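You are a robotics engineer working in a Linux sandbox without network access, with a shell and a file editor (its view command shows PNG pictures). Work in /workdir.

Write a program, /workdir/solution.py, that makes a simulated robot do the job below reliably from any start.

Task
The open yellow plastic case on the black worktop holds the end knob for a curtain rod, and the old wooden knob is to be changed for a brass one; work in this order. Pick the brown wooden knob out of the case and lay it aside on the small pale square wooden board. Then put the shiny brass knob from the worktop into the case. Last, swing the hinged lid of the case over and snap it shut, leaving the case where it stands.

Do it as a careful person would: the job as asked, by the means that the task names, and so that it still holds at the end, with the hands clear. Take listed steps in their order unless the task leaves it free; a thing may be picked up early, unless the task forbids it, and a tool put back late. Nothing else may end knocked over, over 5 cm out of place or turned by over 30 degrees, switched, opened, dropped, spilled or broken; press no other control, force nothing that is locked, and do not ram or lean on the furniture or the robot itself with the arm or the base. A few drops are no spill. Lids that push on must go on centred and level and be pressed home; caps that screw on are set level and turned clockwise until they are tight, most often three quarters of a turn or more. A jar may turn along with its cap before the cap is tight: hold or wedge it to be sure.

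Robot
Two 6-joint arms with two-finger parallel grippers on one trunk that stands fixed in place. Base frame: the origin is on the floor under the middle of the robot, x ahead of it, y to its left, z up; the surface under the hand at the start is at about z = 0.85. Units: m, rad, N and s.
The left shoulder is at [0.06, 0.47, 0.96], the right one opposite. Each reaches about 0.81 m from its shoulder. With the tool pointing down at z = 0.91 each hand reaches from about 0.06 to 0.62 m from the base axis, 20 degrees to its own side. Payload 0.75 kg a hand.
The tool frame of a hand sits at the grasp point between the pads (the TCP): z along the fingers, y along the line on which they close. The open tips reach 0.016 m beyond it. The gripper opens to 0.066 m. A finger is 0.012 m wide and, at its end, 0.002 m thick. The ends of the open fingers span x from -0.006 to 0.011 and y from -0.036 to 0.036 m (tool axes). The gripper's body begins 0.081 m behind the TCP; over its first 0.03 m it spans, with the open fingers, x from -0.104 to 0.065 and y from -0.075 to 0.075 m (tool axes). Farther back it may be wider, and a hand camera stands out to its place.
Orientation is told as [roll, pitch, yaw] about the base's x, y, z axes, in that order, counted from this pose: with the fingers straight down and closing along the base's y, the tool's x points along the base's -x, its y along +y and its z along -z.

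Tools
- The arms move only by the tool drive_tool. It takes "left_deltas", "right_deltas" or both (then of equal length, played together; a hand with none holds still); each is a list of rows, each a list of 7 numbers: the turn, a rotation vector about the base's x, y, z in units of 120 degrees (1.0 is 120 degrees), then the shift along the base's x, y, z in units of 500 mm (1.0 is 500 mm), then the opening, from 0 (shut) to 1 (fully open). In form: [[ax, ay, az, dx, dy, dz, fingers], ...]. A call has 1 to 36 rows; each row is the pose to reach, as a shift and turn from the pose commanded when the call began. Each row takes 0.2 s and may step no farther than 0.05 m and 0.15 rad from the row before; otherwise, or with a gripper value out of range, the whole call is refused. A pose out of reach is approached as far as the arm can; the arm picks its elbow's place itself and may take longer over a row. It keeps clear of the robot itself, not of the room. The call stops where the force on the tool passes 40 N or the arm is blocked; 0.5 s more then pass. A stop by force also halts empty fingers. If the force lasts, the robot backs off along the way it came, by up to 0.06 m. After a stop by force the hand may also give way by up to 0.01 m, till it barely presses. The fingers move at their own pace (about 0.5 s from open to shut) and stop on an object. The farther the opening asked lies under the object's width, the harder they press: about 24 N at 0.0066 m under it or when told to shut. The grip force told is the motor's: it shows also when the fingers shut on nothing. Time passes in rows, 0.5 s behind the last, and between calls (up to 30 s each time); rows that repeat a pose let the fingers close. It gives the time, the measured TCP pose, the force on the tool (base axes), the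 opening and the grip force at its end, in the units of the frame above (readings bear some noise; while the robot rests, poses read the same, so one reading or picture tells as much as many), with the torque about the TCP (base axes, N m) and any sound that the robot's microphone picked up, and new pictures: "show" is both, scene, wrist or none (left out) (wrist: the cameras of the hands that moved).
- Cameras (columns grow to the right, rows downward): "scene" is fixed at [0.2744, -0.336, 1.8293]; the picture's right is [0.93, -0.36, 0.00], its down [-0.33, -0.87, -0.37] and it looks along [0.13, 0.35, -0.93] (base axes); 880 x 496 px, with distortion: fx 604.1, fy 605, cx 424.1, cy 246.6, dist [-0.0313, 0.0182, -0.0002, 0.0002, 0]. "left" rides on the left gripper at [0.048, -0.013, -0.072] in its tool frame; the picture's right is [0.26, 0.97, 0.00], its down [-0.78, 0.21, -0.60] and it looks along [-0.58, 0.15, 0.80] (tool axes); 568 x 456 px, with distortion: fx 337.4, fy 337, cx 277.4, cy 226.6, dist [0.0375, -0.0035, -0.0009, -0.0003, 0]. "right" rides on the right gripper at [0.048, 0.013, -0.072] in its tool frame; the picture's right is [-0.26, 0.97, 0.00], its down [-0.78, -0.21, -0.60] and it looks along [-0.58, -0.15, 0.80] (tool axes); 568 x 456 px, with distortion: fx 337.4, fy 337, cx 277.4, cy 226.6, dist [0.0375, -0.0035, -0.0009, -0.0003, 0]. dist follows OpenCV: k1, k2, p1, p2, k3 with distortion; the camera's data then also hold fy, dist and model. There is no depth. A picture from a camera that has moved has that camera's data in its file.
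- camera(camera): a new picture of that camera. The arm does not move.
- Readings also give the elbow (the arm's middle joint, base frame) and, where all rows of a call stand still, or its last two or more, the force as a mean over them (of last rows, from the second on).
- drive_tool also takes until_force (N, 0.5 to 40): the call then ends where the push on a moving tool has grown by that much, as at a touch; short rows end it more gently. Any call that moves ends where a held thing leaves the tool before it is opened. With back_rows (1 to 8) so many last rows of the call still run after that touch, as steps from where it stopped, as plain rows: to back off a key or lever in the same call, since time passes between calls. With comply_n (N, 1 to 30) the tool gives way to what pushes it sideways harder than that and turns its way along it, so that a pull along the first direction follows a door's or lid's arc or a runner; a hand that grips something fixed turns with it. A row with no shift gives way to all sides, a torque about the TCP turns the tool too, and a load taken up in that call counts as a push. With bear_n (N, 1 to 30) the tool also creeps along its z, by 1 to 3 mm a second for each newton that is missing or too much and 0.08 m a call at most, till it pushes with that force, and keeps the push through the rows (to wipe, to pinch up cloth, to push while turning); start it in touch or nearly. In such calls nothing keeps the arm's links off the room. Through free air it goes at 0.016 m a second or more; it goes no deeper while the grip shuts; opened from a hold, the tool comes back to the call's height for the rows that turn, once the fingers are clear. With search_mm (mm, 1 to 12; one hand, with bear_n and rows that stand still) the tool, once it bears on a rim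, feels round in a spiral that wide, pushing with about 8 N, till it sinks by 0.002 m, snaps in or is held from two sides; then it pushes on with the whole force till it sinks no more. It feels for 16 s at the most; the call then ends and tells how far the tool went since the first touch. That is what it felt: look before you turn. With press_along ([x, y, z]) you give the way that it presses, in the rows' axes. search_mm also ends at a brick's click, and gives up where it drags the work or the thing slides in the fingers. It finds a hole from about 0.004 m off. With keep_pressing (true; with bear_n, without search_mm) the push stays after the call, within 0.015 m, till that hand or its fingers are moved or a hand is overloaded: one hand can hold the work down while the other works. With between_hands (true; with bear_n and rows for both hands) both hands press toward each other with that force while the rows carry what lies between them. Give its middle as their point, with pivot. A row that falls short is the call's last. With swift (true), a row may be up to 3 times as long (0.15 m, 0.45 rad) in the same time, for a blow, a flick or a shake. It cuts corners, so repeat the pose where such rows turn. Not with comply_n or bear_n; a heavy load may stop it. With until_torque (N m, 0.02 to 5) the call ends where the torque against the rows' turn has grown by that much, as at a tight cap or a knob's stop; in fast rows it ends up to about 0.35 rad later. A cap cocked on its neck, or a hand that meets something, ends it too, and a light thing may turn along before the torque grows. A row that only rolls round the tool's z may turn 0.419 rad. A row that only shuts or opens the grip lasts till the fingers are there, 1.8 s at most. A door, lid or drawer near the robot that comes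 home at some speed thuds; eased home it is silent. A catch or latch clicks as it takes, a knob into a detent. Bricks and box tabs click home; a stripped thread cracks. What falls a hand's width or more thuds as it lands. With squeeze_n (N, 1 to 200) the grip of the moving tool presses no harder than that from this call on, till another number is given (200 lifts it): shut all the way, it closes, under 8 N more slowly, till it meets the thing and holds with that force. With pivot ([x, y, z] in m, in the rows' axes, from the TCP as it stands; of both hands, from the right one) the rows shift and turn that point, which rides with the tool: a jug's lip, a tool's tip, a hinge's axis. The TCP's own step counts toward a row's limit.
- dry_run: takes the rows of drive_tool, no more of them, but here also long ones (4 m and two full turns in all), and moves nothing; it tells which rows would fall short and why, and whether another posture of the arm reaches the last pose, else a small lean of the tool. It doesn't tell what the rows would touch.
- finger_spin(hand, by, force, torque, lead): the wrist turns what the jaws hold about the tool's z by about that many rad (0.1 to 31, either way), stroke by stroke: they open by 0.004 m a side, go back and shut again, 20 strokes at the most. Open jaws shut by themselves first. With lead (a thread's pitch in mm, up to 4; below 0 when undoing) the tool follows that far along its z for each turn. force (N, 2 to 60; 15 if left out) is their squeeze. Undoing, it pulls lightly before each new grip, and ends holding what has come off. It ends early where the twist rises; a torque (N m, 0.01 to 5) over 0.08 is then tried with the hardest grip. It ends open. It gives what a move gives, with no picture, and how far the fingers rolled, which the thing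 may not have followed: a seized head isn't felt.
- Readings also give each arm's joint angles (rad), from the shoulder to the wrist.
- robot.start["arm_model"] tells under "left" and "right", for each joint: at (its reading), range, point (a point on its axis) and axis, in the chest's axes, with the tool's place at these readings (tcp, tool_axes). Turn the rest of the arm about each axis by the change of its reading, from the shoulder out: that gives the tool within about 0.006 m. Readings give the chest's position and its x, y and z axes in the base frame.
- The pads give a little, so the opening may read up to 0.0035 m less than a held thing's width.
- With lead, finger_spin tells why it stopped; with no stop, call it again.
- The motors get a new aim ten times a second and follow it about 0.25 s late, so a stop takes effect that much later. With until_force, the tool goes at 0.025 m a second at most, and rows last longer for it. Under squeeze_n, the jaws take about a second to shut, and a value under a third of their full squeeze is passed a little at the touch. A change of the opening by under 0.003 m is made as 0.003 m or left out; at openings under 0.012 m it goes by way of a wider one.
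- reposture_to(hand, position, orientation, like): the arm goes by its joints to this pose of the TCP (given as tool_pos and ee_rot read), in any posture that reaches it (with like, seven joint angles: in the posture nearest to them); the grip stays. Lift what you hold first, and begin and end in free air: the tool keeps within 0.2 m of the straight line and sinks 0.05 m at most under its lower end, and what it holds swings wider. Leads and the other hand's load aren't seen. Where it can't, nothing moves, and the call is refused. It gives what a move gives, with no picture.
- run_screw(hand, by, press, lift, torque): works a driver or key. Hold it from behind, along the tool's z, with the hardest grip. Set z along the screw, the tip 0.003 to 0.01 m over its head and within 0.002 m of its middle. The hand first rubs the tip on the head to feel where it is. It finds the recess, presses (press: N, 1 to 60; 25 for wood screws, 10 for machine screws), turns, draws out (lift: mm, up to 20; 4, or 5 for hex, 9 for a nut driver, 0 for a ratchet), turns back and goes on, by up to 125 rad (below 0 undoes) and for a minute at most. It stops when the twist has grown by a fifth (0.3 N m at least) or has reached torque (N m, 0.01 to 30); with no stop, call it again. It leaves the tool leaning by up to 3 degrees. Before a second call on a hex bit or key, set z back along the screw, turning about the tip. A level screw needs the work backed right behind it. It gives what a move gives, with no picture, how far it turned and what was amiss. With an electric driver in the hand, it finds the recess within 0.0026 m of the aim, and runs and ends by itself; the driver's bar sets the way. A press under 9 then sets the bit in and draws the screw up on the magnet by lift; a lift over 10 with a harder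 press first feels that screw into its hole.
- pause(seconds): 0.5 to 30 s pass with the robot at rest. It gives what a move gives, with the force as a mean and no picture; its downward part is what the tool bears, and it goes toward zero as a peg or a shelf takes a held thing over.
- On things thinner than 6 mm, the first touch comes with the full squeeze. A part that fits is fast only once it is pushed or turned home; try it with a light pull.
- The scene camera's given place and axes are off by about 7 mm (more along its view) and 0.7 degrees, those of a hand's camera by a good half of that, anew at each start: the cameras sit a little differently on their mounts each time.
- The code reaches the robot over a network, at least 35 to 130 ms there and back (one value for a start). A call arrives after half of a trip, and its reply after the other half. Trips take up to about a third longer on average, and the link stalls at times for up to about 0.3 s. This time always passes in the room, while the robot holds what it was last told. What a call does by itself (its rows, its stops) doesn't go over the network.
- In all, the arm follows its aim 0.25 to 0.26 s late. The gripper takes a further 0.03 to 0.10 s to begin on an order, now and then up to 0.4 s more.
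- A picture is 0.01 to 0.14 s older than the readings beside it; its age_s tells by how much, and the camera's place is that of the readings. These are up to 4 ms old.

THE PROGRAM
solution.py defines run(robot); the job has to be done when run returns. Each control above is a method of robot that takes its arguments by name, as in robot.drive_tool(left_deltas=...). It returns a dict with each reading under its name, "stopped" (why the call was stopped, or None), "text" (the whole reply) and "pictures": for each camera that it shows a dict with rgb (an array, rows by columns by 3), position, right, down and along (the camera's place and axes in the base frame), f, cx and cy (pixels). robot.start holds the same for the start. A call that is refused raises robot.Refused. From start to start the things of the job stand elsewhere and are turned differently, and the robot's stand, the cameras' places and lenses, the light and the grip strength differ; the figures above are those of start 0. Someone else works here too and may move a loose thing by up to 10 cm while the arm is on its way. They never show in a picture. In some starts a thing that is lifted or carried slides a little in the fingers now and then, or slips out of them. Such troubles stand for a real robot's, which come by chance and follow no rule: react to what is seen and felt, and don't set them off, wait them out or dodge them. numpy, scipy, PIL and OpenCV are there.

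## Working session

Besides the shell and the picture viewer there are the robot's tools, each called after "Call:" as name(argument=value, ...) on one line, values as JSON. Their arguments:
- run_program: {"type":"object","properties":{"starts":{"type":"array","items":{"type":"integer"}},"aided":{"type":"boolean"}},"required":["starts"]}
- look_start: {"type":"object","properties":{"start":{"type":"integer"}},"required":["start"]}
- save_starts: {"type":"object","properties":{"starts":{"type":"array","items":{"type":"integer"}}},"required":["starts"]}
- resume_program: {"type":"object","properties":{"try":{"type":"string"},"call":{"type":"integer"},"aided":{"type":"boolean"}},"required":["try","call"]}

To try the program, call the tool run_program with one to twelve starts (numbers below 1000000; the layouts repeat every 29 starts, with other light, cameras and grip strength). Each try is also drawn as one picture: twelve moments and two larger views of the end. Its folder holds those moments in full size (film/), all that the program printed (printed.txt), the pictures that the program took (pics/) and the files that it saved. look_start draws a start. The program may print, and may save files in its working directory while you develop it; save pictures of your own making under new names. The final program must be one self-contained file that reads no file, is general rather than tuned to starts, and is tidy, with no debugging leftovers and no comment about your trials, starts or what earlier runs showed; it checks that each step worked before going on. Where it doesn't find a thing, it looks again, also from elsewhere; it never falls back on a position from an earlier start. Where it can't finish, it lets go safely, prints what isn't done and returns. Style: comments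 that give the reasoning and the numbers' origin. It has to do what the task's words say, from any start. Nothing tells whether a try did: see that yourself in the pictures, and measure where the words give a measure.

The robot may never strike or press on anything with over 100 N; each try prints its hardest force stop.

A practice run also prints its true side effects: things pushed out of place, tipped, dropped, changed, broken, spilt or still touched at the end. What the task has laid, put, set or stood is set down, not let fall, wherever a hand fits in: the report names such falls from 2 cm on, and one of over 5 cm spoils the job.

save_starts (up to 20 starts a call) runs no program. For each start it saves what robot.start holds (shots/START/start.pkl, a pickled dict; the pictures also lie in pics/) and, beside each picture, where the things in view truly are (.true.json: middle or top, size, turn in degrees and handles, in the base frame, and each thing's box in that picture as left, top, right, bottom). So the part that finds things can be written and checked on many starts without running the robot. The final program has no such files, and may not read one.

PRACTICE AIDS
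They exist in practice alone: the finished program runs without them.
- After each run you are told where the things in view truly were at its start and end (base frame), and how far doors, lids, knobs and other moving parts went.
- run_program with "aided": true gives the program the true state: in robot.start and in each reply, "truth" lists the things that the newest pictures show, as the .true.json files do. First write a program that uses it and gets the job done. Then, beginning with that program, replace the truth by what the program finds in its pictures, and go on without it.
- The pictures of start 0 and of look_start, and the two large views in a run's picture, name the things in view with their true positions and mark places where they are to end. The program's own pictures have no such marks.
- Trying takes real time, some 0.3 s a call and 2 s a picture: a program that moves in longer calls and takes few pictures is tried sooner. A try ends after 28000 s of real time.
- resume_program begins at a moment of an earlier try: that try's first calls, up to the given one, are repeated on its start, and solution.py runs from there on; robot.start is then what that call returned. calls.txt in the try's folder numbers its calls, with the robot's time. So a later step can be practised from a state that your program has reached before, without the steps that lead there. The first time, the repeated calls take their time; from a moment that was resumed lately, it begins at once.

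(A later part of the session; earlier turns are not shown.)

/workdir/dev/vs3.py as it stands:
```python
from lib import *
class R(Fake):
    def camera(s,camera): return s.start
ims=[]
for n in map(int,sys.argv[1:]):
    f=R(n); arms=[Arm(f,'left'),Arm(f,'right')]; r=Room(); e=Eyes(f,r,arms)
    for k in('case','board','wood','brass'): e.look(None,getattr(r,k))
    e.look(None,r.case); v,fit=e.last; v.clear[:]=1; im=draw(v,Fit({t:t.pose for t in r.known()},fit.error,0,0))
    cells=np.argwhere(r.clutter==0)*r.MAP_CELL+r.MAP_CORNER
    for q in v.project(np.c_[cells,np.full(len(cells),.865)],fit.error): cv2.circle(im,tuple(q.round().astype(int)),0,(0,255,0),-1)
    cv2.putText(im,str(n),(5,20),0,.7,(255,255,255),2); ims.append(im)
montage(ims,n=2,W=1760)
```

```bash
cd /workdir; cat src/50_plan.py
```

```text
# ------------------------------------------------------------------------------ planning
# Every choice is the cheapest of many tries. Costs are scaled so that 1 is a small
# drawback, 5 a tight squeeze and inf what cannot be done.

# Where the middle of a knob's head is held, in the tool frame: in the middle of the pads'
# width, and near enough to the tips that these stay 9 mm or more above the knob's foot.
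HOLD = np.array([0.0035, 0.0, 0.006])
FINGERTIP = np.array([0.004, 0.0, 0.016])
STAND_OFF = 0.11                    # a grasp is approached along the fingers from this far
LIFT = 0.075                        # a carry begins and ends this far back along the fingers
OPENINGS = (0.066, 0.054, 0.044, 0.038)
HEADINGS = np.radians(np.arange(-100, 101, 10))         # counted from straight out
# At more than 60 degrees the camera, on the underside of the hand, meets the worktop.
TILTS = np.radians([0, 10, 20, 26, 32, 36, 40, 44, 48, 52, 56, 60])
# A knob gripped askew leans by as much; it rights itself from up to 30 degrees.
ROLLS = np.radians([0, -15, 15])
SLANTS = [(tilt, roll) for tilt in TILTS for roll in ROLLS]
LEVEL = [(tilt, 0.0) for tilt in TILTS]
STOPOVER = 5.0                      # the cost of a second carry and of gripping once more

# A place is a spot in the own frame of the thing it is `on`, so it moves with that thing.
Place = namedtuple("Place", "cost on spot")
Grip = namedtuple("Grip", "cost arm heading slant opening place")


def cost_of(option):
    return option[0]


@lru_cache(maxsize=None)
def finger_points(opening):
    """Points along the fingers' edges, in the tool frame, measured in pictures from the side."""
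    z = np.r_[np.linspace(0.016, -0.056, 13), -0.068, -0.081]
    levels = [-0.081, -0.055, -0.02, 0.006, 0.016]
    front = np.interp(z, levels, [-0.03, -0.025, -0.014, -0.006, -0.001])
    back = np.interp(z, levels, [0.03, 0.027, 0.017, 0.011, 0.01])
    thickness = np.interp(z, levels, [0.03, 0.024, 0.017, 0.0065, 0.002])
    finger = np.vstack([np.c_[x, opening / 2 + part * thickness, z]
                        for x in (front, back) for part in (0, 1)])
    return np.vstack([finger, finger * [1, -1, 1]])


@lru_cache(maxsize=None)
def body_points(side):
    """Points over the rest of the hand: the rails, the camera, the bracket and the wrist."""
    rails = block(np.linspace(-0.03, 0.03, 5), np.linspace(-0.075, 0.075, 13), [-0.081, -0.11])
    place, axes = camera_mount(side)
    camera = block([-0.01, 0.0, 0.01], [-0.01, 0.0, 0.01], [-0.02, -0.01, 0.0]) @ axes.T + place
    bracket = block(np.linspace(-0.104, -0.04, 5), [-0.025, 0.0, 0.025], [-0.096, -0.113, -0.13])
    wrist = lathe(*[(0.04, level) for level in np.linspace(-0.13, -0.23, 6)])[::3]
    return np.vstack([rails, camera, bracket, wrist])


def hand_points(arm, opening):
    return np.vstack([finger_points(opening), body_points(arm.side)])


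def carried(points, tcps, axes):
    """Points of the tool frame in the world, for each of a row of poses."""
    return tcps[:, None] + points @ np.swapaxes(axes, -1, -2)


def shortfall(value, wanted):
    """0 where there is enough of something, 1 where there is none."""
    return np.maximum(1 - value / wanted, 0) ** 2


def strain(arm, room, tcps, axes):
    """How awkward a row of poses is for the arm, with its elbow up."""
    fingers = axes[..., 2]
    shoulder = arm.shoulder + arm.shift
    span = tcps - arm.hand_length * fingers - shoulder          # from shoulder to wrist
    reach = np.linalg.norm(span, axis=1, keepdims=True)
    spare = arm.upper_arm + arm.forearm - reach.max()
    # Folded more, the elbow is at its stop, and over the shoulder the arm would spin round.
    if spare < 0.004 or reach.min() < 0.22 or np.linalg.norm(span[:, :2], axis=1).min() < 0.14:
        return np.inf
    out = span / reach
    along = (arm.upper_arm ** 2 - arm.forearm ** 2 + reach ** 2) / (2 * reach)
    lift = unit(UP - out * out[:, 2:]) * np.sqrt(arm.upper_arm ** 2 - along ** 2)
    forearm = span - (out * along + lift)
    bend = np.arccos((unit(forearm) * fingers).sum(1))
    wrist_axis = unit(np.cross(forearm, fingers))
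    forearm_roll = np.arccos(np.clip((wrist_axis * unit(np.cross(UP, out))).sum(1), -1, 1))
    hand_roll = np.arccos(np.clip((wrist_axis * axes[..., 1]).sum(1), -1, 1))
    # With a straight wrist the two rolls line up and swing wildly. The bend's stop is at
    # 2.2 rad and those of the rolls at 3.05 rad. The forearm is 4 cm in radius.
    middle = (shoulder + span)[:, None] - np.linspace(0, 0.6, 7)[:, None] * forearm[:, None]
    free = room.clearance(middle).min() - 0.04
    if (bend.min() < 0.25 or bend.max() > 2.19 or forearm_roll.max() > 2.4
            or hand_roll.max() > 2.75 or free < 0.008):
        return np.inf
    # Near full stretch, friction in the shoulder makes small moves go astray.
    return 7 * shortfall(spare, 0.045) + 4 * shortfall(bend.min(), 0.8) + 6 * shortfall(free, 0.035)


def attitudes(arm, point, slants=LEVEL):
    """All (cost, heading, slant) worth trying; upright fingers and a calm wrist are best."""
    outward = np.arctan2(*(point - arm.shoulder)[1::-1])
    return [(0.8 * tilt ** 2 + 0.15 * aside ** 2 + 8 * abs(roll), outward + aside, (tilt, roll))
            for aside in HEADINGS for tilt, roll in slants]


def grip_costs(arm, room, knob, head, axes):
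    """Cost, for each opening, of taking the knob or letting it go with its head at `head`."""
    never = np.full(len(OPENINGS), np.inf)
    backs = np.r_[np.arange(0, 0.05, 0.008), 0.06, 0.075, 0.09, STAND_OFF][:, None] * axes[:, 2]
    tcps = head - axes @ HOLD - backs
    cost = strain(arm, room, tcps, axes)
    if cost == np.inf:
        return never
    # To a hand that works on the board, the board is a floor and not an obstacle.
    floor = room.floor_at(head)
    but = [knob, room.board] if floor == Board.FLOOR else [knob]
    body = carried(body_points(arm.side), tcps, axes)
    free = min(room.clearance(body, but).min(), body[..., 2].min() - TABLE - floor + 0.004)
    # The knob leaves along the fingers, too; it may already stand close to a wall.
    load = knob.leaning(Knob.CORNERS[::3], knob.pose) - knob.head() + head - backs[:, None]
    load_free = room.clearance(load, but)
    if free < 0.003 or load_free.min() < min(load_free[0], 0.002) - 0.002:
        return never
    cost += 6 * shortfall(free, 0.022) + 2 * shortfall(load_free[3:].min(), 0.015)
    costs = []
    for opening in OPENINGS:
        points = finger_points(opening)
        fingers = carried(points, tcps, axes)
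        wall = room.case.wall_distance(fingers, "in" if floor == Case.FLOOR else "out")
        free = min(room.clearance(fingers, but + [room.case]).min(),
                   room.case.lid_distance(fingers, room.case.pose[3]).min())
        # The tips must get past a wall. The wedges behind them may brush it at a pinch:
        # that only slides the light case, or the knob in it, by a few millimetres.
        tips = wall[:, points[:, 2] > 0.012].min()
        costs.append(np.inf if free < 0.002 or tips < 0.002 or wall.min() < -0.006 else
                     5 * shortfall(min(free, wall.min()), 0.018) + 40 * (FULL_OPENING - opening)
                     + 2 * shortfall(room.clutter_distance(np.hstack([fingers, body])).min() + 0.01, 0.04))
    return cost + np.array(costs)


def head_at(room, knob, place):
    """Where the knob's head is when it rests on a place."""
    point = place.on.to_world(place.spot)
    return np.r_[point[:2], knob.head()[2] - knob.pose[4] + room.floor_at(point)]


def grip_pose(room, knob, grip, back=0.0):
    axes = attitude(grip.heading, *grip.slant)
    return head_at(room, knob, grip.place) - axes @ HOLD - back * axes[:, 2], axes


def present_cost(room, knob, grip):
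    """The cost of a grip that was planned earlier, with things where they are now."""
    costs = grip_costs(grip.arm, room, knob, head_at(room, knob, grip.place),
                       attitude(grip.heading, *grip.slant))
    return costs[OPENINGS.index(grip.opening)]


def grips(arms, room, knob, places, slants):
    """The grips that can be made at the places, each with its best opening, cheapest first."""
    found = []
    for arm, place in product(arms, places):
        head = head_at(room, knob, place)
        for bias, heading, slant in attitudes(arm, head, slants):
            if place.on is knob and knob.lies():
                # A lying knob squirts out unless the pads meet it across or along its axis.
                skew = heading - knob.pose[2]
                bias += 4 * np.sin(2 * skew) ** 2 + np.sin(skew) ** 2
            costs = grip_costs(arm, room, knob, head, attitude(heading, *slant))
            if costs.min() < np.inf:
                found.append(Grip(place.cost + bias + costs.min(), arm, heading, slant,
                                  OPENINGS[costs.argmin()], place))
    return sorted(found, key=cost_of)


def route(arm, room, start, goal, load=None):
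    """(cost, waypoints) between two poses: straight, over the case or round its near end.

    With a knob in the hand a low way is better, for the knob may slip.
    """
    points = hand_points(arm, arm.opening if load is None else 2 * Knob.RADIUS)
    if load is not None:
        points = np.vstack([points, (Knob.CORNERS[::5] - UP * Knob.HEAD) @ start[1] + HOLD])
    detours = []
    if room.case.pose is not None:
        detours = list(room.case.to_world(block([-0.16, -0.2], [0.0, 0.08, 0.16], [0.0])))
    halfway = turn(turn_between(start[1], goal[1]) / 2) @ start[1]
    options = []
    for height in TABLE + np.array([0.26, 0.22, 0.18, 0.15, 0.12, 0.1, 0.08]):
        # The hand rises and sinks halfway between the vertical and the line of its fingers.
        ends = [(p + (UP - axes[:, 2]) * max(height - p[2], 0) / (1 - axes[2, 2]), axes)
                for p, axes in (start, goal)]
        level = (ends[0][0][2] + ends[1][0][2]) / 2
        for middle in [[]] + [[(np.r_[spot[:2], level], halfway)] for spot in detours]:
            way = [pose for pose in (ends[0], *middle, ends[1])
                   if min(np.linalg.norm(pose[0] - end[0]) for end in (start, goal)) > 0.003]
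            options.append((way_cost(arm, room, [start, *way, goal], points, load), [*way, goal]))
    return min(options, key=cost_of)


def way_cost(arm, room, way, points, load):
    tcps, axes = [], []
    for (p, facing), (q, to) in zip(way, way[1:]):
        swing = turn_between(facing, to)
        steps = int(max(np.linalg.norm(q - p) / 0.015, np.linalg.norm(swing) / 0.1)) + 1
        parts = np.arange(1, steps + 1)[:, None] / steps
        tcps.append(p + parts * (q - p))
        axes.append(turn(parts * swing) @ facing)
    tcps, axes = np.vstack(tcps), np.vstack(axes)
    cost = strain(arm, room, tcps, axes)
    if cost == np.inf:
        return cost
    hand = carried(points, tcps, axes)
    free = np.minimum(room.clearance(hand, [load]), hand[..., 2].min(1) - TABLE)
    # The ends are given; the way between them is to be no tighter than they are.
    if free.min() < min(free[0], free[-1], 0.014) - 0.002:
        return np.inf
    # The arm strays from a long move by up to 15 mm, so twice that is kept clear.
    return (cost + shortfall(free, 0.035).sum() + 0.03 * len(tcps)
            + 0.3 * shortfall(room.clutter_distance(hand).min(1), 0.04).sum()
            + (0 if load is None else 10 * (tcps[:, 2].max() - TABLE)))


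def places_on(goal):
    """The middle of the board; that of the case or, for want of reach, a spot nearer by."""
    toward = goal.to_own(goal.to_world(ORIGIN) - [1.0, 0.0, 0.0])
    offsets = (0.0, 0.02, 0.035) if isinstance(goal, Case) else (0.0, 0.015)
    return [Place(30 * offset, goal, toward * offset) for offset in offsets]


def stopovers(room, knob):
    """Free places on the worktop round the near half of the case, which both hands reach."""
    spots = np.vstack([block([-0.18], np.linspace(-0.1, 0.2, 6), [0.0]),
                       block([-0.1], [-0.14, 0.22], [0.0])])
    return [Place(0.0, room.case, spot) for spot, point in zip(spots, room.case.to_world(spots))
            if room.clearance(point[None], [knob]) > 0.05 and room.clutter_distance(point) > 0.04
            and np.linalg.norm(knob.head() - point) > 0.05]


def pairs(takes, puts):
    """(cost, take, put), cheapest first; with the same tilt at both ends a knob stays upright."""
    return sorted(((take.cost + put.cost + 0.3 * abs(take.heading - put.heading), take, put)
                   for take, put in product(takes, puts)
                   if take.arm is put.arm and take.slant[0] == put.slant[0]), key=cost_of)


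def cheapest_carry(room, knob, takes, puts, start=None):
    """(cost, take, put) with the way between them counted in, from `start` if under way."""
    best, tried = (np.inf, None, None), Counter()
    for cost, take, put in pairs(takes, puts):
        # No way costs less than 1.5. Grips that are alike mostly fail alike, so few are tried.
        kind = take.arm, take.slant[0], put.place.spot.tobytes()
        if cost + 1.5 > best[0] or sum(tried.values()) == 40:
            break
        if tried[kind] < 3:
            tried[kind] += 1
            cost += route(take.arm, room, start or grip_pose(room, knob, take, LIFT),
                          grip_pose(room, knob, put, LIFT), knob)[0]
            best = min(best, (cost, take, put), key=cost_of)
    return best


def plan_transfer(arms, room, knob, goal):
    """The best (cost, take, put) toward the goal.

    Where no one grip has the room and the reach at both ends, the knob is first set down on
    the worktop and gripped anew.
    """
    takes = grips(arms, room, knob, [Place(0.0, knob, ORIGIN)], SLANTS)
    puts = grips(arms, room, knob, places_on(goal), LEVEL)
    best = cheapest_carry(room, knob, takes, puts)
    if takes and puts and best[0] > takes[0].cost + puts[0].cost + STOPOVER + 3:
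        halts = []
        for place in stopovers(room, knob):
            there = grips(arms, room, knob, [place], LEVEL)
            onward = min(pairs(there, puts), key=cost_of, default=[np.inf])[0] + STOPOVER
            halts += [grip._replace(cost=grip.cost + onward) for grip in there if onward < np.inf]
        best = min(best, cheapest_carry(room, knob, takes, halts), key=cost_of)
    return best
```

```bash
cd /workdir; cat src/60_job.py; cat dev/wrap.py dev/lib.py dev/rp.py
```

```text
# ------------------------------------------------------------------------------- the job

class Stopped(Exception):
    """A move ended early: the hand met something or fell short, or its load slipped out."""


class Job:
    def __init__(self, robot):
        self.arms = [Arm(robot, "left"), Arm(robot, "right")]
        self.room = Room()
        self.eyes = Eyes(robot, self.room, self.arms)

    # --- moving about

    def move(self, arm, *poses, **options):
        if not arm.move(*poses, **options):
            raise Stopped(arm.reading["stopped"] or "the hand did not get there")

    def back_off(self, arm, distance, **options):
        p, axes = arm.pose()
        self.move(arm, (p - distance * axes[:, 2], axes), **options)

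    def travel(self, arm, pose, load=None):
        """Go to a pose by a free way, the other hand out of it; False if there is none."""
        cost, way = route(arm, self.room, arm.pose(), pose, load)
        if cost == np.inf:
            return False
        for other in self.arms:
            if other is not arm:
                self.park(other)
        for waypoint in way:
            self.move(arm, waypoint, step=0.03 if load is None else 0.02)
        return True

    def travel_to_best(self, options, opening):
        """Of (cost, arm, pose), go to the cheapest that has a free way; returns arm and axes."""
        for cost, arm, pose in sorted(options, key=cost_of)[:12]:
            arm.opening = opening
            if cost < np.inf and self.travel(arm, pose):
                log('best', arm.side, cost, pose[0], pose[1][:, 2])
                return arm, pose[1]
        return None, None

    def park(self, arm):
        """Draw a hand up in front of its shoulder, where it hides least from the fixed camera."""
        pose = np.r_[arm.shoulder[:2] + [0.19, 0.0], TABLE + 0.28], attitude(0.0, 0.15)
        if np.linalg.norm(arm.pose()[0] - pose[0]) > 0.05:
            for waypoint in route(arm, self.room, arm.pose(), pose)[1]:
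                arm.move(waypoint)

    def let_go(self, arm):
        """Set down what the hand still holds, open it and draw it up along the fingers."""
        if arm.holds():
            self.touch_down(arm, TABLE + self.room.floor_at(arm.pose()[0]) + Knob.HEAD, OPENINGS[-1])
        p, axes = arm.pose()
        rise = max(TABLE + 0.11 - p[2], 0.0)
        arm.move((p - min(rise / -axes[2, 2], STAND_OFF) * axes[:, 2], axes), step=0.015)
        arm.set_fingers(FULL_OPENING)

    # --- looking

    def find(self, thing, near=None):
        """Look for a thing: from where a hand is, with the fixed camera, then from all over."""
        if near is not None and self.eyes.look(near, thing):
            return
        for arm in self.arms:
            self.park(arm)
        if self.eyes.look(None, thing):
            return
        for spot in self.hiding_places(thing):
            if self.look_at(spot + UP * 0.02, thing):
                return
        raise GiveUp(f"the {thing.name} is nowhere to be seen")

    def hiding_places(self, thing):
        """Where it was, behind the lid, in the case, and the rest of the worktop in reach."""
        spots = [] if thing.pose is None else [thing.to_world(ORIGIN)]
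        if self.room.case.pose is not None:
            spots += list(self.room.case.to_world([[-0.06, 0.14, 0.0], ORIGIN, [0.06, 0.14, 0.0]]))
        return spots + list(block([0.35, 0.55], [0.3, 0.1, -0.1, -0.3], [TABLE]))

    def look_at(self, spot, thing):
        """Point a hand at a spot from 0.22 m, which clears the open lid, and look."""
        options = []
        for arm in self.arms:
            for bias, heading, slant in attitudes(arm, spot, LEVEL[:7]):
                axes = attitude(heading, *slant)
                tcp = (spot - 0.22 * axes[:, 2])[None]
                sight = spot + np.linspace(0.05, 1, 30)[:, None] * (tcp + axes @ CAMERA_PLACE - spot)
                hidden = shortfall(self.room.clearance(sight, [thing]), 0.04)
                free = self.room.clearance(carried(hand_points(arm, FULL_OPENING), tcp, axes))[0]
                cost = bias + strain(arm, self.room, tcp, axes) + 10 * hidden + 20 * shortfall(free, 0.04)
                options.append((cost, arm, (tcp[0], axes)))
        arm, _ = self.travel_to_best(options, FULL_OPENING)
        return arm is not None and self.eyes.look(arm, thing)

    # --- moving a knob

    def pick(self, knob, grip):
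        """Close in on the knob, looking at every stage, and grip it; False if that must be redone."""
        arm, room = grip.arm, self.room
        allowed = present_cost(room, knob, grip) + 2.0
        was_lying, yaw = knob.lies(), knob.pose[2]
        arm.opening = FULL_OPENING
        if not self.travel(arm, grip_pose(room, knob, grip, STAND_OFF)):
            raise Stopped("there is no free way to it")
        arm.opening = grip.opening
        for looks in range(10):
            seen = self.eyes.look(arm, knob)
            p, axes = arm.pose()
            miss = axes.T @ (knob.head() - p) - HOLD
            log('pick', knob.name, seen, (miss * 1000).round(1), knob.pose, (arm.shift * 1000).round(1), np.degrees(turn_between(np.eye(3), arm.twist)).round(1))
            turned = knob.lies() != was_lying or was_lying and abs(np.sin(knob.pose[2] - yaw)) > 0.35
            if not seen or turned or present_cost(room, knob, grip) > allowed:
                break
            # The pads are 12 mm wide and the head's rim is 5 mm high. The arm's friction
            # allows no finer steps than these, so the limits ease if it keeps missing them.
            if np.abs(miss).max() < 0.0025 + 0.0005 * max(looks - 4, 0):
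                arm.set_fingers(0.0)
                log('width', arm.read("width"))
                if arm.holds():
                    return True
                arm.set_fingers(grip.opening)
                break
            if np.linalg.norm(miss[:2]) > 0.008 + 0.15 * miss[2]:
                # Too far off line to go on: line up first, with the fingertips above the knob.
                if miss[2] < 0.04:
                    self.back_off(arm, 0.05 - miss[2])
                back = max(miss[2], 0.055)
            else:
                back = next((stage for stage in (0.055, 0.02) if stage < miss[2] - 0.015), 0.0)
            self.move(arm, grip_pose(room, knob, grip, back), step=0.015 if back > 0.03 else 0.008)
        if miss[2] < STAND_OFF - 0.02:
            self.back_off(arm, min(STAND_OFF - miss[2], STAND_OFF), step=0.015)
        return False

    def carry(self, knob, take, put):
        """Bring the held knob over its place; returns the grip with which to set it down.

        If the place has moved or is not reached, the plan is made anew; as a last resort the
        knob goes back to where it came from.
        """
        arm, room = take.arm, self.room
        self.back_off(arm, LIFT, step=0.012)
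        for tries in range(6):
            try:
                planned = grip_pose(room, knob, put, LIFT)
                if self.travel(arm, planned, knob):
                    target = room.case if put.place.on is knob else put.place.on
                    seen = self.eyes.look(arm, target) or self.eyes.look(None, target)
                    moved = np.linalg.norm(grip_pose(room, knob, put, LIFT)[0] - arm.pose()[0])
                    log('over', target.name, seen, moved, target.pose, (arm.shift * 1000).round(1), np.degrees(turn_between(np.eye(3), arm.twist)).round(1))
                    if moved < 0.025 and present_cost(room, knob, put) < np.inf:
                        return put
            except Stopped:
                if not arm.holds():
                    raise
            places = [take.place._replace(cost=20.0)] + [put.place] * (tries < 3)
            puts = grips([arm], room, knob, places, [take.slant])
            put = cheapest_carry(room, knob, [take], puts, arm.pose())[2] or take
        raise Stopped("no way led to a place for it")

    def set_down(self, knob, put):
        """Lower the held knob on to its place, open the hand and draw it back."""
        arm, room = put.arm, self.room
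        self.move(arm, grip_pose(room, knob, put, 0.03), step=0.012)
        self.eyes.look(arm, room.case if put.place.on is knob else put.place.on)
        log('low', (arm.shift * 1000).round(1), np.degrees(turn_between(np.eye(3), arm.twist)).round(1))
        head, (tcp, axes) = head_at(room, knob, put.place), grip_pose(room, knob, put)
        # The last stretch is straight down, so that every joint has taken up its friction.
        self.move(arm, (tcp + UP * 0.016, axes), (tcp + UP * 0.006, axes), step=0.006, free=False)
        self.touch_down(arm, tcp[2], put.opening)
        knob.pose[[0, 1, 4]] = *head[:2], room.floor_at(head)
        self.back_off(arm, STAND_OFF, step=0.015)

    def touch_down(self, arm, expected, opening):
        """Lower the hand until the knob stands, at about the expected height, and release it.

        The force readings are mostly joint friction, but the soft arm stops at the lightest
        touch, so the touch shows as the hand no longer following its command. Friction alone
        can hold it up for 25 mm of command, so a halt far too high has to last that long.
        """
        height, ahead = arm.pose()[0][2], 0.0
        while height > expected - 0.015 and ahead < np.clip(1.5 * (height - expected), 0.004, 0.03):
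            if not arm.nudge(-0.004 * UP):
                ahead = 0.0
                break
            height, before = arm.pose()[0][2], height
            ahead = 0.0 if before - height > 0.003 else ahead + 0.004 - (before - height)
            log('down', height - expected, ahead)
        # Opened while it still presses, the hand would spring forward and drag things along.
        arm.nudge(ahead * UP)
        arm.set_fingers(opening)

    def rests_in(self, knob, goal):
        """Whether the whole knob is within the goal's edge."""
        return goal.inset(knob.head()) > Knob.RADIUS

    def bring(self, knob, goal):
        """Set a knob down in the case or on the board, and see that it stays there."""
        near, was_set_down = None, False
        for _ in range(14):
            try:
                self.find(knob, near)
                if was_set_down and self.rests_in(knob, goal):
                    return
                cost, take, put = plan_transfer(self.arms, self.room, knob, goal)
                if take is None:
                    raise GiveUp(f"no hand has the reach and the room to move the {knob.name}")
                log('plan', knob.name, knob.pose, take.arm.side, cost, np.degrees([take.heading, *take.slant, put.heading]).round(), take.opening, put.opening, put.place.on.name, put.place.spot)
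                near, was_set_down = take.arm, False
                if self.pick(knob, take):
                    self.set_down(knob, self.carry(knob, take, put))
                    was_set_down = True
            except Stopped as why:
                print(f"Stopped while moving the {knob.name}: {why}")
                for arm in self.arms:
                    self.let_go(arm)
        raise GiveUp(f"the {knob.name} could not be brought to the {goal.name}")

    # --- the lid

    def on_lid(self, point, angle):
        """World position of a point given on the shut lid, with the lid open by `angle`."""
        return self.room.case.to_world(self.room.case.swung(np.array(point), angle))

    def swing_lid(self):
        """Push the lid over with the shut fingertips, following its arc for 55 degrees."""
        case = self.room.case
        angles = np.linspace(case.pose[3], max(case.pose[3] - np.radians(55), 0.1), 8)

        def arc(axes):
            # Three quarters of the way out from the hinge, and toward the near end for reach;
            # the way in starts 25 mm off the lid.
            tips = [self.on_lid([-0.04, -0.037, case.TOP + 0.025], angles[0])]
            tips += [self.on_lid([-0.04, -0.037, case.TOP + 0.001], angle) for angle in angles]
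            return np.array([tips[0] - 0.05 * axes[:, 2]] + tips) - axes @ FINGERTIP

        options = []
        for arm in self.arms:
            points = hand_points(arm, 0.0)
            for bias, heading, slant in attitudes(arm, case.to_world(ORIGIN)):
                axes = attitude(heading, *slant)
                tcps = arc(axes)
                hand = carried(points[points[:, 2] < -0.03], tcps, axes)
                free = min(case.lid_distance(part, angle).min()
                           for part, angle in zip(hand, np.r_[angles[:1], angles[:1], angles]))
                if free > 0.004:
                    cost = bias + strain(arm, self.room, tcps, axes) + 6 * shortfall(free, 0.025)
                    options.append((cost, arm, (tcps[0], axes)))
        arm, axes = self.travel_to_best(options, 0.0)
        if arm is None:
            raise GiveUp("no hand can get behind the lid")
        self.eyes.look(arm, case)
        tcps = arc(axes)
        self.move(arm, (tcps[1], axes), step=0.015)
        arm.move(*[(tcp, axes) for tcp in tcps[2:]], step=0.01, free=False)
        case.pose[3] = angles[-1]
        self.back_off(arm, 0.04)

    def press_lid(self):
        """Press the lid home over its catch; True if the catch was heard to take."""
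        case = self.room.case
        # Behind the catch, where the lid is flat and the case's bottom is still underneath.
        point = [0.0, -0.045, case.TOP]
        options = []
        for arm in self.arms:
            tip = self.on_lid(point, case.pose[3])
            for bias, heading, slant in attitudes(arm, tip):
                axes = attitude(heading, *slant)
                tcps = tip - axes @ FINGERTIP + UP * np.array([[0.05], [0.0], [-0.06]])
                options.append((2 * bias + strain(arm, Room(), tcps, axes), arm, (tcps[0], axes)))
        arm, axes = self.travel_to_best(options, 0.0)
        if arm is None:
            raise GiveUp("no hand can reach the lid to press it")
        self.eyes.look(arm, case)
        self.move(arm, (self.on_lid(point, case.pose[3]) - axes @ FINGERTIP + UP * 0.015, axes), step=0.015)
        tcp = self.on_lid(point, 0.0) - axes @ FINGERTIP
        # The arm yields 1 mm to about 0.35 N, so 0.09 m past the lid is the catch's 25 N and more.
        for depth in np.arange(0.005, 0.1, 0.01):
            went_on = arm.move((tcp - UP * depth, axes), step=0.005, free=False)
            clicked = "click" in str(arm.reading.get("heard", ""))
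            log('pressing', depth, ((arm.pose()[0] - tcp) * 1000).round(1), arm.read("force"), arm.reading.get("heard"))
            if clicked or not went_on:
                break
        self.move(arm, (tcp + UP * 0.06, axes), step=0.015)
        return clicked

    def shut_lid(self):
        case, clicked = self.room.case, False
        for _ in range(6):
            try:
                self.find(case)
                log('lid', case.pose[:3], np.degrees(case.pose[3]))
                # Unlatched, the lid rests on its catch 2.6 degrees open, which a picture
                # hardly shows; the click tells the difference.
                if clicked and case.pose[3] < np.radians(6):
                    return
                if case.pose[3] > np.radians(15):
                    self.swing_lid()
                else:
                    clicked = self.press_lid()
            except Stopped as why:
                print(f"Stopped while shutting the lid: {why}")
                for arm in self.arms:
                    self.let_go(arm)
        raise GiveUp("the lid was not heard to snap shut")

    # --- all of it

    def work(self):
        room = self.room
        self.find(room.case)
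        self.find(room.board)
        self.bring(room.wood, room.board)
        self.bring(room.brass, room.case)
        self.shut_lid()
        # The wooden knob has lain in the open all this while.
        self.find(room.wood)
        if not self.rests_in(room.wood, room.board):
            self.bring(room.wood, room.board)

    def withdraw(self):
        for arm in self.arms:
            self.let_go(arm)
            self.park(arm)


def run(robot):
    job = Job(robot)
    try:
        job.work()
        print("Done: wooden knob on the board, brass knob in the case, lid snapped shut.")
    except (GiveUp, Stopped) as why:
        print("Not done:", why)
    job.withdraw()


import pickle as _pk, time as _tm
_run = run
_LOG = []
class _Rec:
    def __init__(s, r): s._r = r; s.start = r.start; s.Refused = r.Refused; s.t = 0; _LOG.append(('start', None, r.start))
    def __getattr__(s, n):
        f = getattr(s._r, n)
        def g(**k):
            o = f(**k); _LOG.append((n, k, o)); s.t = o.get('time', s.t)
            if o.get('stopped') or o.get('heard'): log('  !!', o.get('stopped'), o.get('heard'))
            for l in o.get('text', '').split('\n'):
                if 'out of reach' in l: log('  !!', l)
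            return o
        return g
def log(*a):
    np.set_printoptions(suppress=True, linewidth=200, precision=3)
    a = [round(float(x), 4) if isinstance(x, (float, np.floating)) or (isinstance(x, np.ndarray) and x.ndim == 0) else x for x in a]
    _TXT.append(' '.join(str(x) for x in ['%d %.0fs' % (len(_LOG) - 1, _R[0].t), *a]))
_TXT = []; _R = []
def run(robot):
    _R.append(_Rec(robot)); t = _tm.process_time()
    try: _run(_R[0])
    finally:
        log('cpu', _tm.process_time() - t)
        open('log.txt', 'w').write('\n'.join(_TXT) + '\n')
        _pk.dump(_LOG, open('log.pkl', 'wb'))
import sys,glob,pickle,time; sys.path+=['/workdir','/workdir/dev']
import numpy as np
np.set_printoptions(precision=3,suppress=True,linewidth=200)
exec(compile(''.join(open(f).read() for f in sorted(glob.glob('/workdir/src/*.py'))),'/workdir/solution_cat.py','exec'))
open('/workdir/solution_cat.py','w').write(''.join(open(f).read() for f in sorted(glob.glob('/workdir/src/*.py'))))
from truth import truth
class Fake:
    def __init__(s,n): s.start=pickle.load(open(f'/workdir/shots/{n}/start.pkl','rb'))
def true_room(n):
    o=truth(n); r=Room(); r.case.pose=np.r_[o['case'][:2],0,Case.WIDE_OPEN]; r.board.pose=np.r_[o['board'][:2],np.radians(o['byaw'])]
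    r.wood.pose=np.r_[o['wood'][:2],0,0,.004]; r.brass.pose=np.r_[o['brass'][:2],0,0,0]
    return r

LOGS=[]
def log(*a): LOGS.append(a)
def draw(view,fit,gamma=.75):
    im=(255*(view.picture['rgb'][...,::-1]/255.)**gamma).astype(np.uint8).copy()
    cs,_=cv2.findContours(view.clear,cv2.RETR_LIST,cv2.CHAIN_APPROX_NONE); cv2.drawContours(im,cs,-1,(160,80,0),1)
    if fit is not None:
        eye,ax=view.place(fit.error)
        for t,p in fit.poses.items():
            P,_=outline(t.bodies(p),eye,4/view.focus)
            for q in view.project(P,fit.error): 
                if abs(q).max()<2000: cv2.circle(im,tuple(q.round().astype(int)),1 if isinstance(view,HandView) else 0,(0,0,255) if not isinstance(t,Knob) else (255,255,0),-1)
    return im
def montage(ims,out='/tmp/z.jpg',n=None,W=1704):
    ims=list(ims); n=n or (3 if len(ims)<=9 else 4 if len(ims)<=16 else 5 if len(ims)<=25 else 6)
    while len(ims)%n: ims.append(ims[0]*0)
    M=np.vstack([np.hstack(ims[i:i+n]) for i in range(0,len(ims),n)]); s=min(1,W/M.shape[1])
    cv2.imwrite(out,cv2.resize(M,None,fx=s,fy=s,interpolation=cv2.INTER_AREA))
# replay the pictures of a run through Eyes
from lib import *
def replay(d,show=None,verbose=True):
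    L=pickle.load(open(d+'/log.pkl','rb'))
    class R:
        start=L[0][2]
        def camera(s,camera): return s.now
    f=R(); arms={s:Arm(f,s) for s in('left','right')}; r=Room(); e=Eyes(f,r,list(arms.values())); ims=[]; carried=None; out=[]
    T={}
    for i,(n,k,o) in enumerate(L):
        if n=='drive_tool':
            s='left' if 'left_deltas' in k else 'right'; a=arms[s]; was=a.holds(); a.reading=o; a.opening=k[s+'_deltas'][-1][-1]*FULL_OPENING
            if a.holds() and not was: carried=min([q for q in(r.wood,r.brass) if q.pose is not None],key=lambda q:np.linalg.norm(q.head()-a.pose()[0]))
            if was and not a.holds():
                p,ax=a.pose(); h=p+ax@HOLD; carried.pose[[0,1,4]]=*h[:2],r.floor_at(h)
        if n!='camera': continue
        f.now=o; cam=k['camera']; tr=o.get('truth',[]); t0=time.time()
        for t in tr:
            if t['name'] in('lunch box','ash test square','lunch box lid'): T[t['name']]=t
        knobs=[np.array(t['centre']) for t in tr if t['name']=='cabinet knob']
        if cam=='scene':
            seen={th.name[:4]:e.look(None,th) for th in(r.case,r.board,r.wood,r.brass)}; e.look(None,r.case)
            s='%3d scene %s lid %.1f/%.1f'%(i,''.join(k[0] if v else '-' for k,v in seen.items()),np.degrees(r.case.pose[3]),T['lunch box lid']['now'])
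            off=r.case.pose[:2]-T['lunch box']['centre'][:2]
            for q in(r.wood,r.brass):
                if seen[q.name[:4]] and knobs: s+=' %s %.0fmm lean %.0f'%(q.name[:4],min(np.linalg.norm(q.pose[:2]-off-c[:2]) for c in knobs)*1e3,np.degrees(q.pose[3]))
        else:
            a=arms[cam]; p,ax=a.pose()
            if a.holds(): th=min((r.case,r.board),key=lambda t:np.linalg.norm(t.pose[:2]-p[:2]))
            elif a.opening==0: th=r.case
            else:
                aim=p+ax[:,2]*.06; c=min(knobs,key=lambda c:np.linalg.norm(c-aim)) if knobs else aim
                th=r.wood if r.wood.pose is None or np.linalg.norm(r.wood.pose[:2]-c[:2])<(.16 if r.brass.pose is None else np.linalg.norm(r.brass.pose[:2]-c[:2])) and not (r.brass.pose is None and c[2]<.866 and c[1]>0) else r.brass
            ok=e.look(a,th); fit=e.last[1]
            s='%3d %s %s %s %s'%(i,cam[0],th.name[:6],'ok ' if ok else 'NO ',' '.join('%s %.2f/%d'%(t.name[:2],fit.support[t],fit.samples[t]) for t in fit.poses) if fit else '')
            s+=' sh %s tw %s'%((a.shift*1e3).round().astype(int),np.degrees(turn_between(np.eye(3),a.twist)).round(1))
            if isinstance(th,Knob) and ok:
                off=r.case.pose[:2]-T['lunch box']['centre'][:2]; p,ax=a.pose()
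                s+=' k-err %s miss %s%s'%(((th.head()[:2]-off-c[:2])*1e3).round().astype(int),((ax.T@(th.head()-p)-HOLD)*1e3).round(1),' lean %.0f yaw %.0f'%tuple(np.degrees(th.pose[[3,2]])) if th.pose[3] else '')
            if a.holds() and knobs:
                p,ax=a.pose(); h=p+ax@HOLD; c=min(knobs,key=lambda c:np.linalg.norm(c-h)); s+=' z-err %.0f'%((h[2]-.007-c[2])*1e3)
            if show is None or i in show:
                im=draw(*e.last); cv2.putText(im,'%d %s'%(i,'ok' if ok else 'NO'),(5,440),0,1,(0,255,0),2); ims.append(im)
        s+=' %.1fs'%(time.time()-t0); out.append(s)
        if verbose: print(s,flush=True)
    return e,arms,ims,out
if __name__=='__main__':
    e,arms,ims,_=replay('/workdir/runs/'+sys.argv[1],[int(a) for a in sys.argv[2:]] or None)
    print({a.side:(m*1e3).round(1) for a,m in e.mounts.items()}); montage(ims)
```

```bash
cd /workdir/dev; time python3 rp.py 011_start28 65 67 69 71 73 93 106 108 2>&1 | cut -c1-190
```

```text
  3 scene ypwb lid 104.8/105.0 wood 1mm lean 0 bras 429mm lean 0 1.0s
  4 scene ypwb lid 104.9/105.0 wood 0mm lean 0 bras 430mm lean 0 0.4s
  5 scene ypwb lid 104.9/105.0 wood 1mm lean 0 bras 431mm lean 0 0.4s
  8 r wooden ok  ye 0.79/145 wo 0.94/81 sh [-1 -1  6] tw [2.  0.6 0.4] k-err [ 0 -1] miss [  1.4  -0.5 109.5] 0.4s
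 10 r wooden ok  ye 0.89/120 wo 0.91/60 sh [-1 -2  4] tw [2.3 1.1 0.9] k-err [1 1] miss [ 17.1 -51.2  56.3] 0.5s
 12 r wooden ok  ye 0.87/143 wo 0.91/61 sh [-1 -3  6] tw [2.2 0.9 0.7] k-err [1 1] miss [ 15.6 -51.9 109.7] 0.5s
 16 l wooden ok  ye 0.75/61 wo 0.94/80 sh [ 0  1 -5] tw [-3.3  3.7  0.8] k-err [ 5 -4] miss [-13.8  -3.3 108. ] 0.3s
 18 l wooden ok  ye 0.87/38 wo 0.91/79 sh [ 0  1 -3] tw [-4.8  4.4  2.1] k-err [ 6 -3] miss [-7.2 -6.  52.4] 0.5s
 20 l wooden ok  ye 0.52/20 wo 0.77/73 sh [ 0  1 -3] tw [-5.6  4.9  2.1] k-err [ 5 -3] miss [-5.7 -5.2 16.8] 0.6s
 22 l wooden ok  wo 0.74/72 sh [ 0  1 -3] tw [-6.2  5.6  2.2] k-err [ 7 -4] miss [-3.8 -4.7 -0.5] 1.0s
 28 l pale b ok  pa 0.99/39 sh [4 3 2] tw [-5.2  4.8  2.8] z-err -5 0.0s
 30 l pale b ok  pa 0.99/45 sh [2 2 5] tw [-4.5  4.8  3. ] z-err -3 0.0s
 36 l wooden ok  pa 1.00/27 wo 0.85/58 sh [2 1 4] tw [-4.   4.7  3. ] k-err [-1  7] miss [-21.5 -48.9 240.8] lean 78 yaw 172 0.8s
 40 r wooden ok  ye 0.94/25 pa 0.55/43 wo 0.94/79 sh [ 0 -3  1] tw [2.9 1.  0.6] k-err [-1  0] miss [  6.3   1.6 100.7] lean 75 yaw 162 0.7s
 42 r wooden ok  ye 0.95/21 pa 0.91/36 wo 0.91/79 sh [ 0 -2 -1] tw [3.1 1.3 0.2] k-err [-2 -1] miss [ 3.6  2.7 56.5] lean 75 yaw 162 0.2s
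 44 r wooden ok  pa 1.00/24 wo 0.89/80 sh [ 0 -2 -1] tw [3.3 1.5 0. ] k-err [-2 -1] miss [ 2.7  5.7 18.9] lean 75 yaw 162 0.2s
 46 r wooden ok  pa 0.98/25 wo 0.84/82 sh [ 0 -2 -1] tw [3.4 1.7 0.2] k-err [-2  0] miss [ 1.4  6.5 -2.6] lean 76 yaw 163 0.2s
 50 r pale b ok  pa 1.00/48 sh [-2 -4  2] tw [3.1 2.1 0.3] z-err -6 0.0s
 52 r pale b ok  pa 1.00/56 sh [-2 -3  2] tw [2.8 1.9 0.1] z-err -7 0.0s
 61 r wooden ok  ye 0.83/89 pa 0.98/66 wo 0.88/79 sh [-3 -2  2] tw [2.3 1.9 0.3] k-err [-3  1] miss [  1.9   2.5 103.1] lean 75 yaw 159 0.1s
 64 scene ypwb lid 105.0/105.0 wood 0mm lean 75 bras 430mm lean 0 0.4s
 67 l wooden ok  ye 0.40/93 pa 0.75/19 wo 0.72/22 sh [7 4 2] tw [-1.7  4.7  6.5] k-err [  75 -733] miss [-289.3 -412.3  657.5] lean 78 yaw 43 0.8s
 69 l brass  ok  ye 0.52/75 br 0.61/77 sh [6 7 0] tw [-1.   4.4  6.7] k-err [-1 -4] miss [ -4.9 -23.3  59.3] 0.9s
 71 l brass  ok  ye 0.58/101 br 0.55/76 sh [ 3 10  1] tw [-1.4  4.6  6.9] k-err [  6 -12] miss [-10.2 -18.   37. ] 0.9s
 73 l brass  ok  ye 0.66/95 br 0.58/73 sh [ 2 12 -1] tw [-2.1  4.2  7.4] k-err [ 3 -8] miss [ -8.7 -18.8  17.8] 0.8s
 79 l yellow ok  ye 0.80/29 pa 0.92/46 sh [4 9 2] tw [-1.3  2.6  7.6] z-err 0 0.0s
 81 l yellow ok  ye 0.80/33 pa 0.90/42 sh [5 7 3] tw [-0.6  2.6  7.6] z-err 3 0.0s
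 89 l brass  ok  ye 0.70/100 pa 0.17/47 br 0.84/80 sh [4 7 4] tw [-0.6  1.7  7.3] k-err [-4  5] miss [  8.6  -8.9 116.3] 0.2s
 93 l brass  ok  ye 0.05/22 br 0.85/73 sh [ 3  5 -3] tw [-1.8  2.9  7.1] k-err [17 21] miss [-18.2   1.5 116.6] 0.2s
 95 l brass  ok  br 0.87/78 sh [ 3  5 -4] tw [-3.8  3.9  7.2] k-err [12 11] miss [-13.3  -1.2  54.3] 0.1s
 97 l brass  ok  br 0.79/82 sh [ 3  6 -5] tw [-4.9  4.4  7.1] k-err [11  8] miss [-10.   -4.3  17.6] 0.1s
 99 l brass  ok  br 0.90/81 sh [ 3  6 -5] tw [-5.4  3.8  7.1] k-err [11  7] miss [-6.1 -4.1 -1.9] 0.1s
106 l brass  ok  ye 0.35/24 br 0.94/73 sh [ 1  5 -4] tw [-6.2  5.2  6. ] k-err [5 6] miss [ 5.9  9.2 84.2] 0.2s
108 l brass  ok  ye 0.48/29 br 0.93/76 sh [ 0  4 -1] tw [-5.8  5.8  5.5] k-err [4 5] miss [-18.8   1.6 111.3] 0.2s
110 l brass  ok  br 0.93/77 sh [ 0  5 -2] tw [-5.8  6.5  5.6] k-err [3 4] miss [-14.7  -1.1  53.6] 0.2s
112 l brass  ok  br 0.83/78 sh [ 0  4 -3] tw [-5.9  6.4  5.5] k-err [5 3] miss [-9.8 -4.  18.7] 0.1s
114 l brass  ok  br 0.87/84 sh [ 0  5 -5] tw [-5.3  4.4  5.4] k-err [4 2] miss [-9.1 -4.6 -1.4] 0.1s
121 l yellow ok  ye 0.93/44 sh [ 0  2 -2] tw [-5.8  2.6  3.4] z-err -4 0.0s
123 l yellow ok  ye 0.99/29 sh [ 0  2 -2] tw [-5.7  2.5  3.4] z-err -5 0.0s
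132 l brass  ok  ye 0.81/96 br 0.67/75 sh [ 0  1 -4] tw [-5.8  2.2  2.7] k-err [-1  2] miss [-17.9  15.  105.1] 0.8s
135 scene ypwb lid 104.9/105.0 wood 6mm lean 0 bras 441mm lean 167 1.0s
137 l yellow ok  ye 0.58/60 pa 0.59/39 sh [ 2 -1  0] tw [-5.3  1.3  4.5] 0.0s
142 scene ypwb lid 4.0/2.6 wood 5mm lean 0 bras 440mm lean 167 0.5s
144 l yellow ok  ye 0.89/32 sh [2 0 0] tw [-5.4  1.2  4.8] 0.0s
155 scene ypwb lid 2.2/-0.0 wood 6mm lean 0 bras 440mm lean 0 0.4s
156 scene ypwb lid 1.8/-0.0 wood 6mm lean 0 bras 439mm lean 0 0.4s
{'right': array([4.7, 1.7, 0.2]), 'left': array([ 1.3, -1.3, -4.3])}
real	0m17.267s
user	0m17.093s
sys	0m0.515s
```

View /tmp/z.jpg

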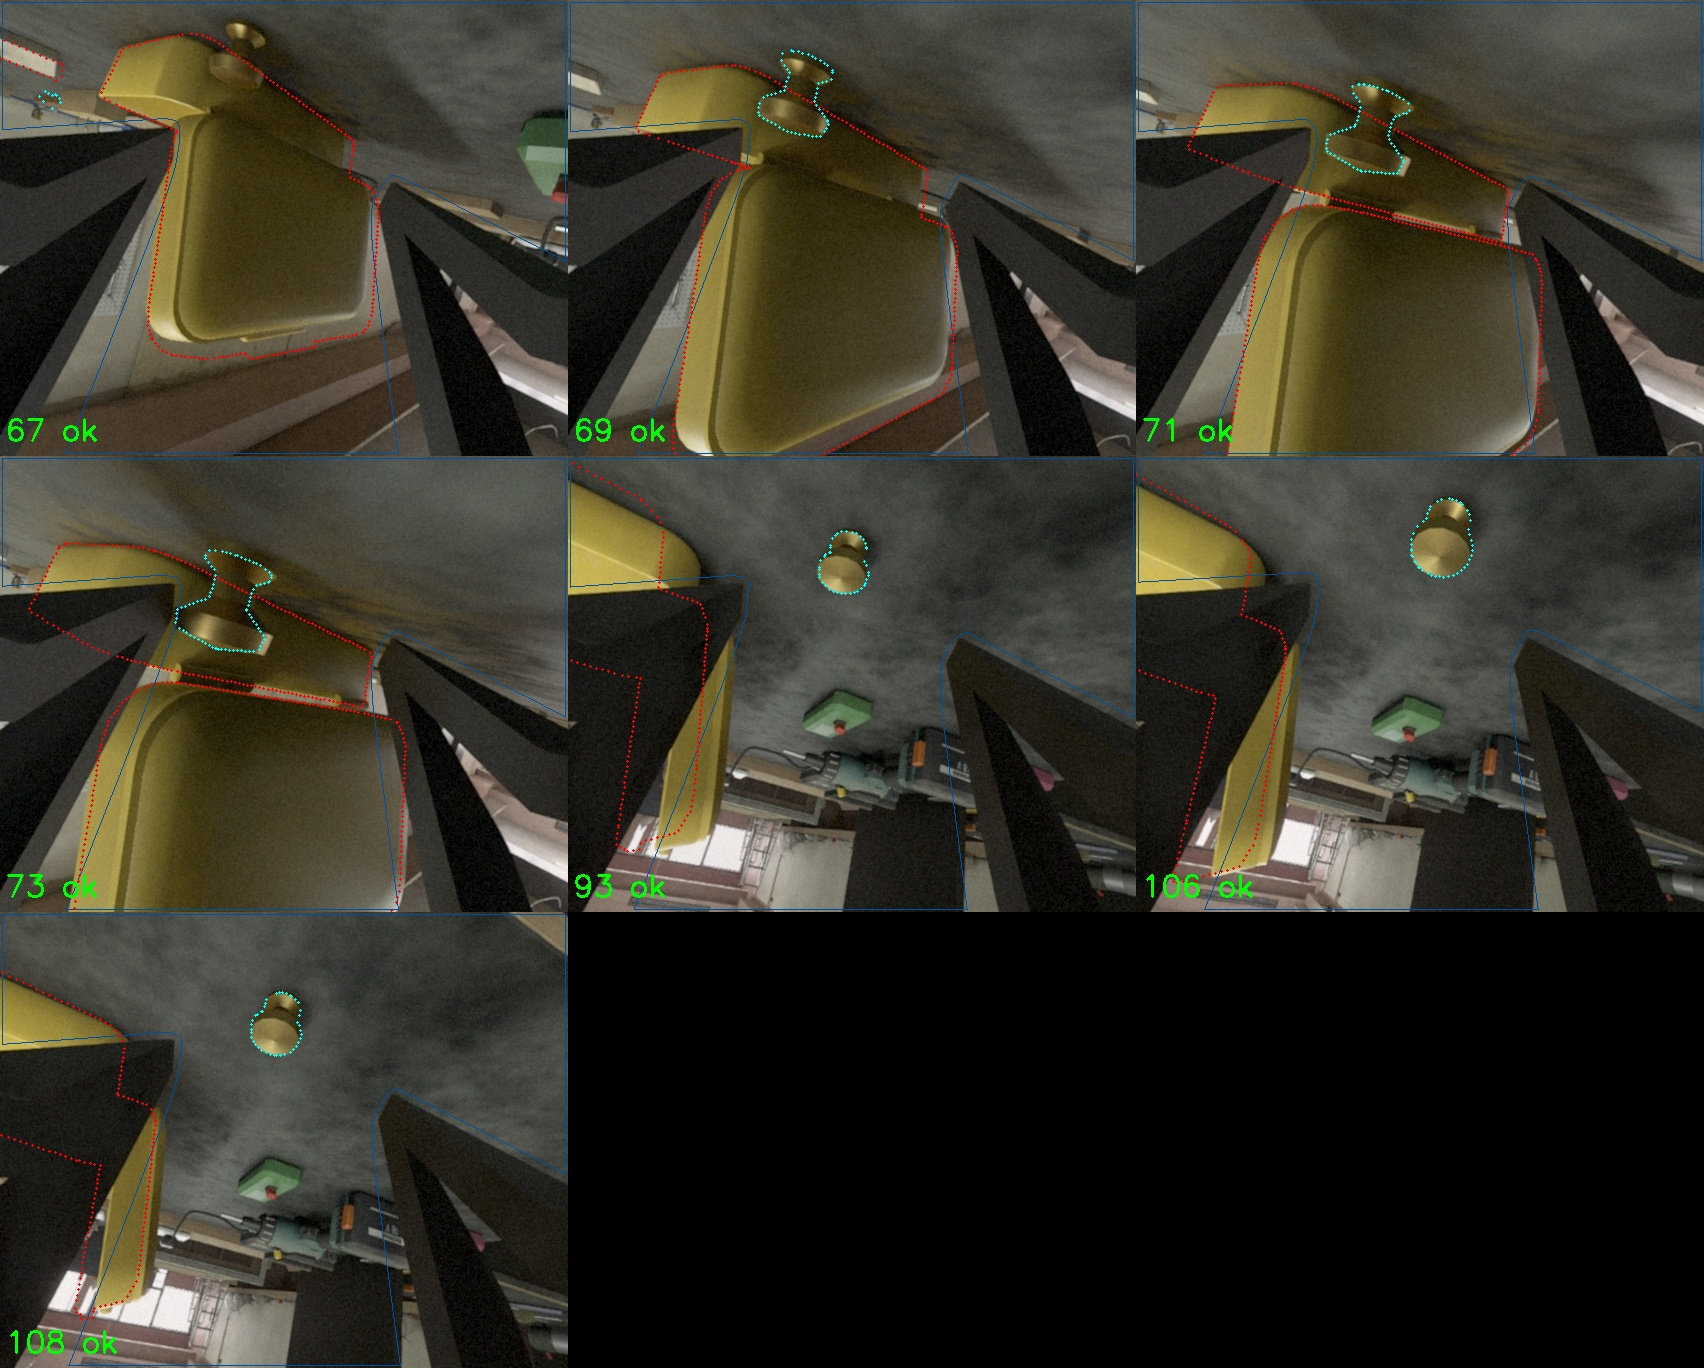

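```bash
cd /workdir/dev; cat sub.py; cat vs.py vsum.py; grep -n "fit\b\|\.poses\|\.support" vs2.py vs3.py
```

```text
def sub(f,*prs):
    f='/workdir/'+f; s=open(f).read()
    for a,b in prs:
        assert a in s,(f,a)
        s=s.replace(a,b)
    open(f,'w').write(s)
def between(f,a,b,new):
    f='/workdir/'+f; s=open(f).read(); i=s.index(a); j=s.index(b,i) if b else len(s)
    open(f,'w').write(s[:i]+new+s[j:])
# scene-camera finding on saved starts
from lib import *
import os
class R(Fake):
    def camera(s,camera): return s.start
ids=[int(a) for a in sys.argv[1:]] or sorted(int(d) for d in os.listdir('/workdir/shots') if d.isdigit())
for n in ids:
    f=R(n); arms=[Arm(f,'left'),Arm(f,'right')]; r=Room(); e=Eyes(f,r,arms); o=truth(n); t0=time.time(); s='%3d'%n; off=0
    for k in('case','board','wood','brass'):
        th=getattr(r,k); ok=e.look(None,th)
        if not ok: s+=' | %s MISSING'%k; continue
        fit=e.last[1]; d=(th.pose[:2]-o.get(k,np.zeros(2))[:2])*1000
        if k=='case': off=d
        s+=' | %s %.2f/%d %s'%(k,fit.support[th],fit.samples[th],(d if k=='case' else d-off).round().astype(int))
        if k=='case': s+=' y%.1f l%.0f dz%.0f'%(*np.degrees(th.pose[2:]),fit.error[2]*1e3)
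        if k=='board': s+=' y%.0f'%((np.degrees(th.pose[2])-o['byaw']+45)%90-45)
        if k in('wood','brass') and th.pose[3]: s+=' LEAN%.0f'%np.degrees(th.pose[3])
    print(s,'%.1fs'%(time.time()-t0),flush=True)
import re,numpy as np
S={k:[] for k in('case','board','wood','brass')}
for l in open('/tmp/vs.txt'):
    bad='LEAN' in l or 'case MISS' in l or 'wood MISS' in l
    for k,s,n,a,b in re.findall(r'(\w+) (\d\.\d+)/(\d+) \[ *(-?\d+) +(-?\d+)\]',l):
        S[k].append(float(s)); bad|=max(abs(int(a)),abs(int(b)))>(30 if k=='case' else 7)
    if bad: print(l,end='')
print('missing',{k:[int(l[:3]) for l in open('/tmp/vs.txt') if k+' MISS' in l] for k in S})
for k in S: print(k,len(S[k]),np.percentile(S[k],[0,5,25,50,100]))
vs2.py:9:    p=np.r_[xy,0,0,r.floor_at(xy)]; fit=v.fit({k:(p,e.doubt_in(k,p,.02))},err,(4,3,2),r.case)
vs2.py:12:    print(n,'sup %.2f'%fit.support[k],fit.samples[k],'rank',int(np.argmin(d)) if d else None,'of',len(d),'%.0f mm'%(min(d,default=1)*1000),((fit.poses[k][:2]-xy)*1000).round())
vs2.py:14:    ed,si,q=v.find_edges(k,fit.poses[k],fit.error,2,r.case)
vs2.py:15:    P,_=outline(k.bodies(fit.poses[k]),v.place(fit.error)[0],1/v.focus)
vs2.py:16:    for u in v.project(P,fit.error): cv2.circle(im,tuple(((u-c+17.5)*Z).astype(int)),1,(255,255,0),-1)
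vs3.py:8:    e.look(None,r.case); v,fit=e.last; v.clear[:]=1; im=draw(v,Fit({t:t.pose for t in r.known()},fit.error,0,0))
vs3.py:10:    for q in v.project(np.c_[cells,np.full(len(cells),.865)],fit.error): cv2.circle(im,tuple(q.round().astype(int)),0,(0,255,0),-1)
```

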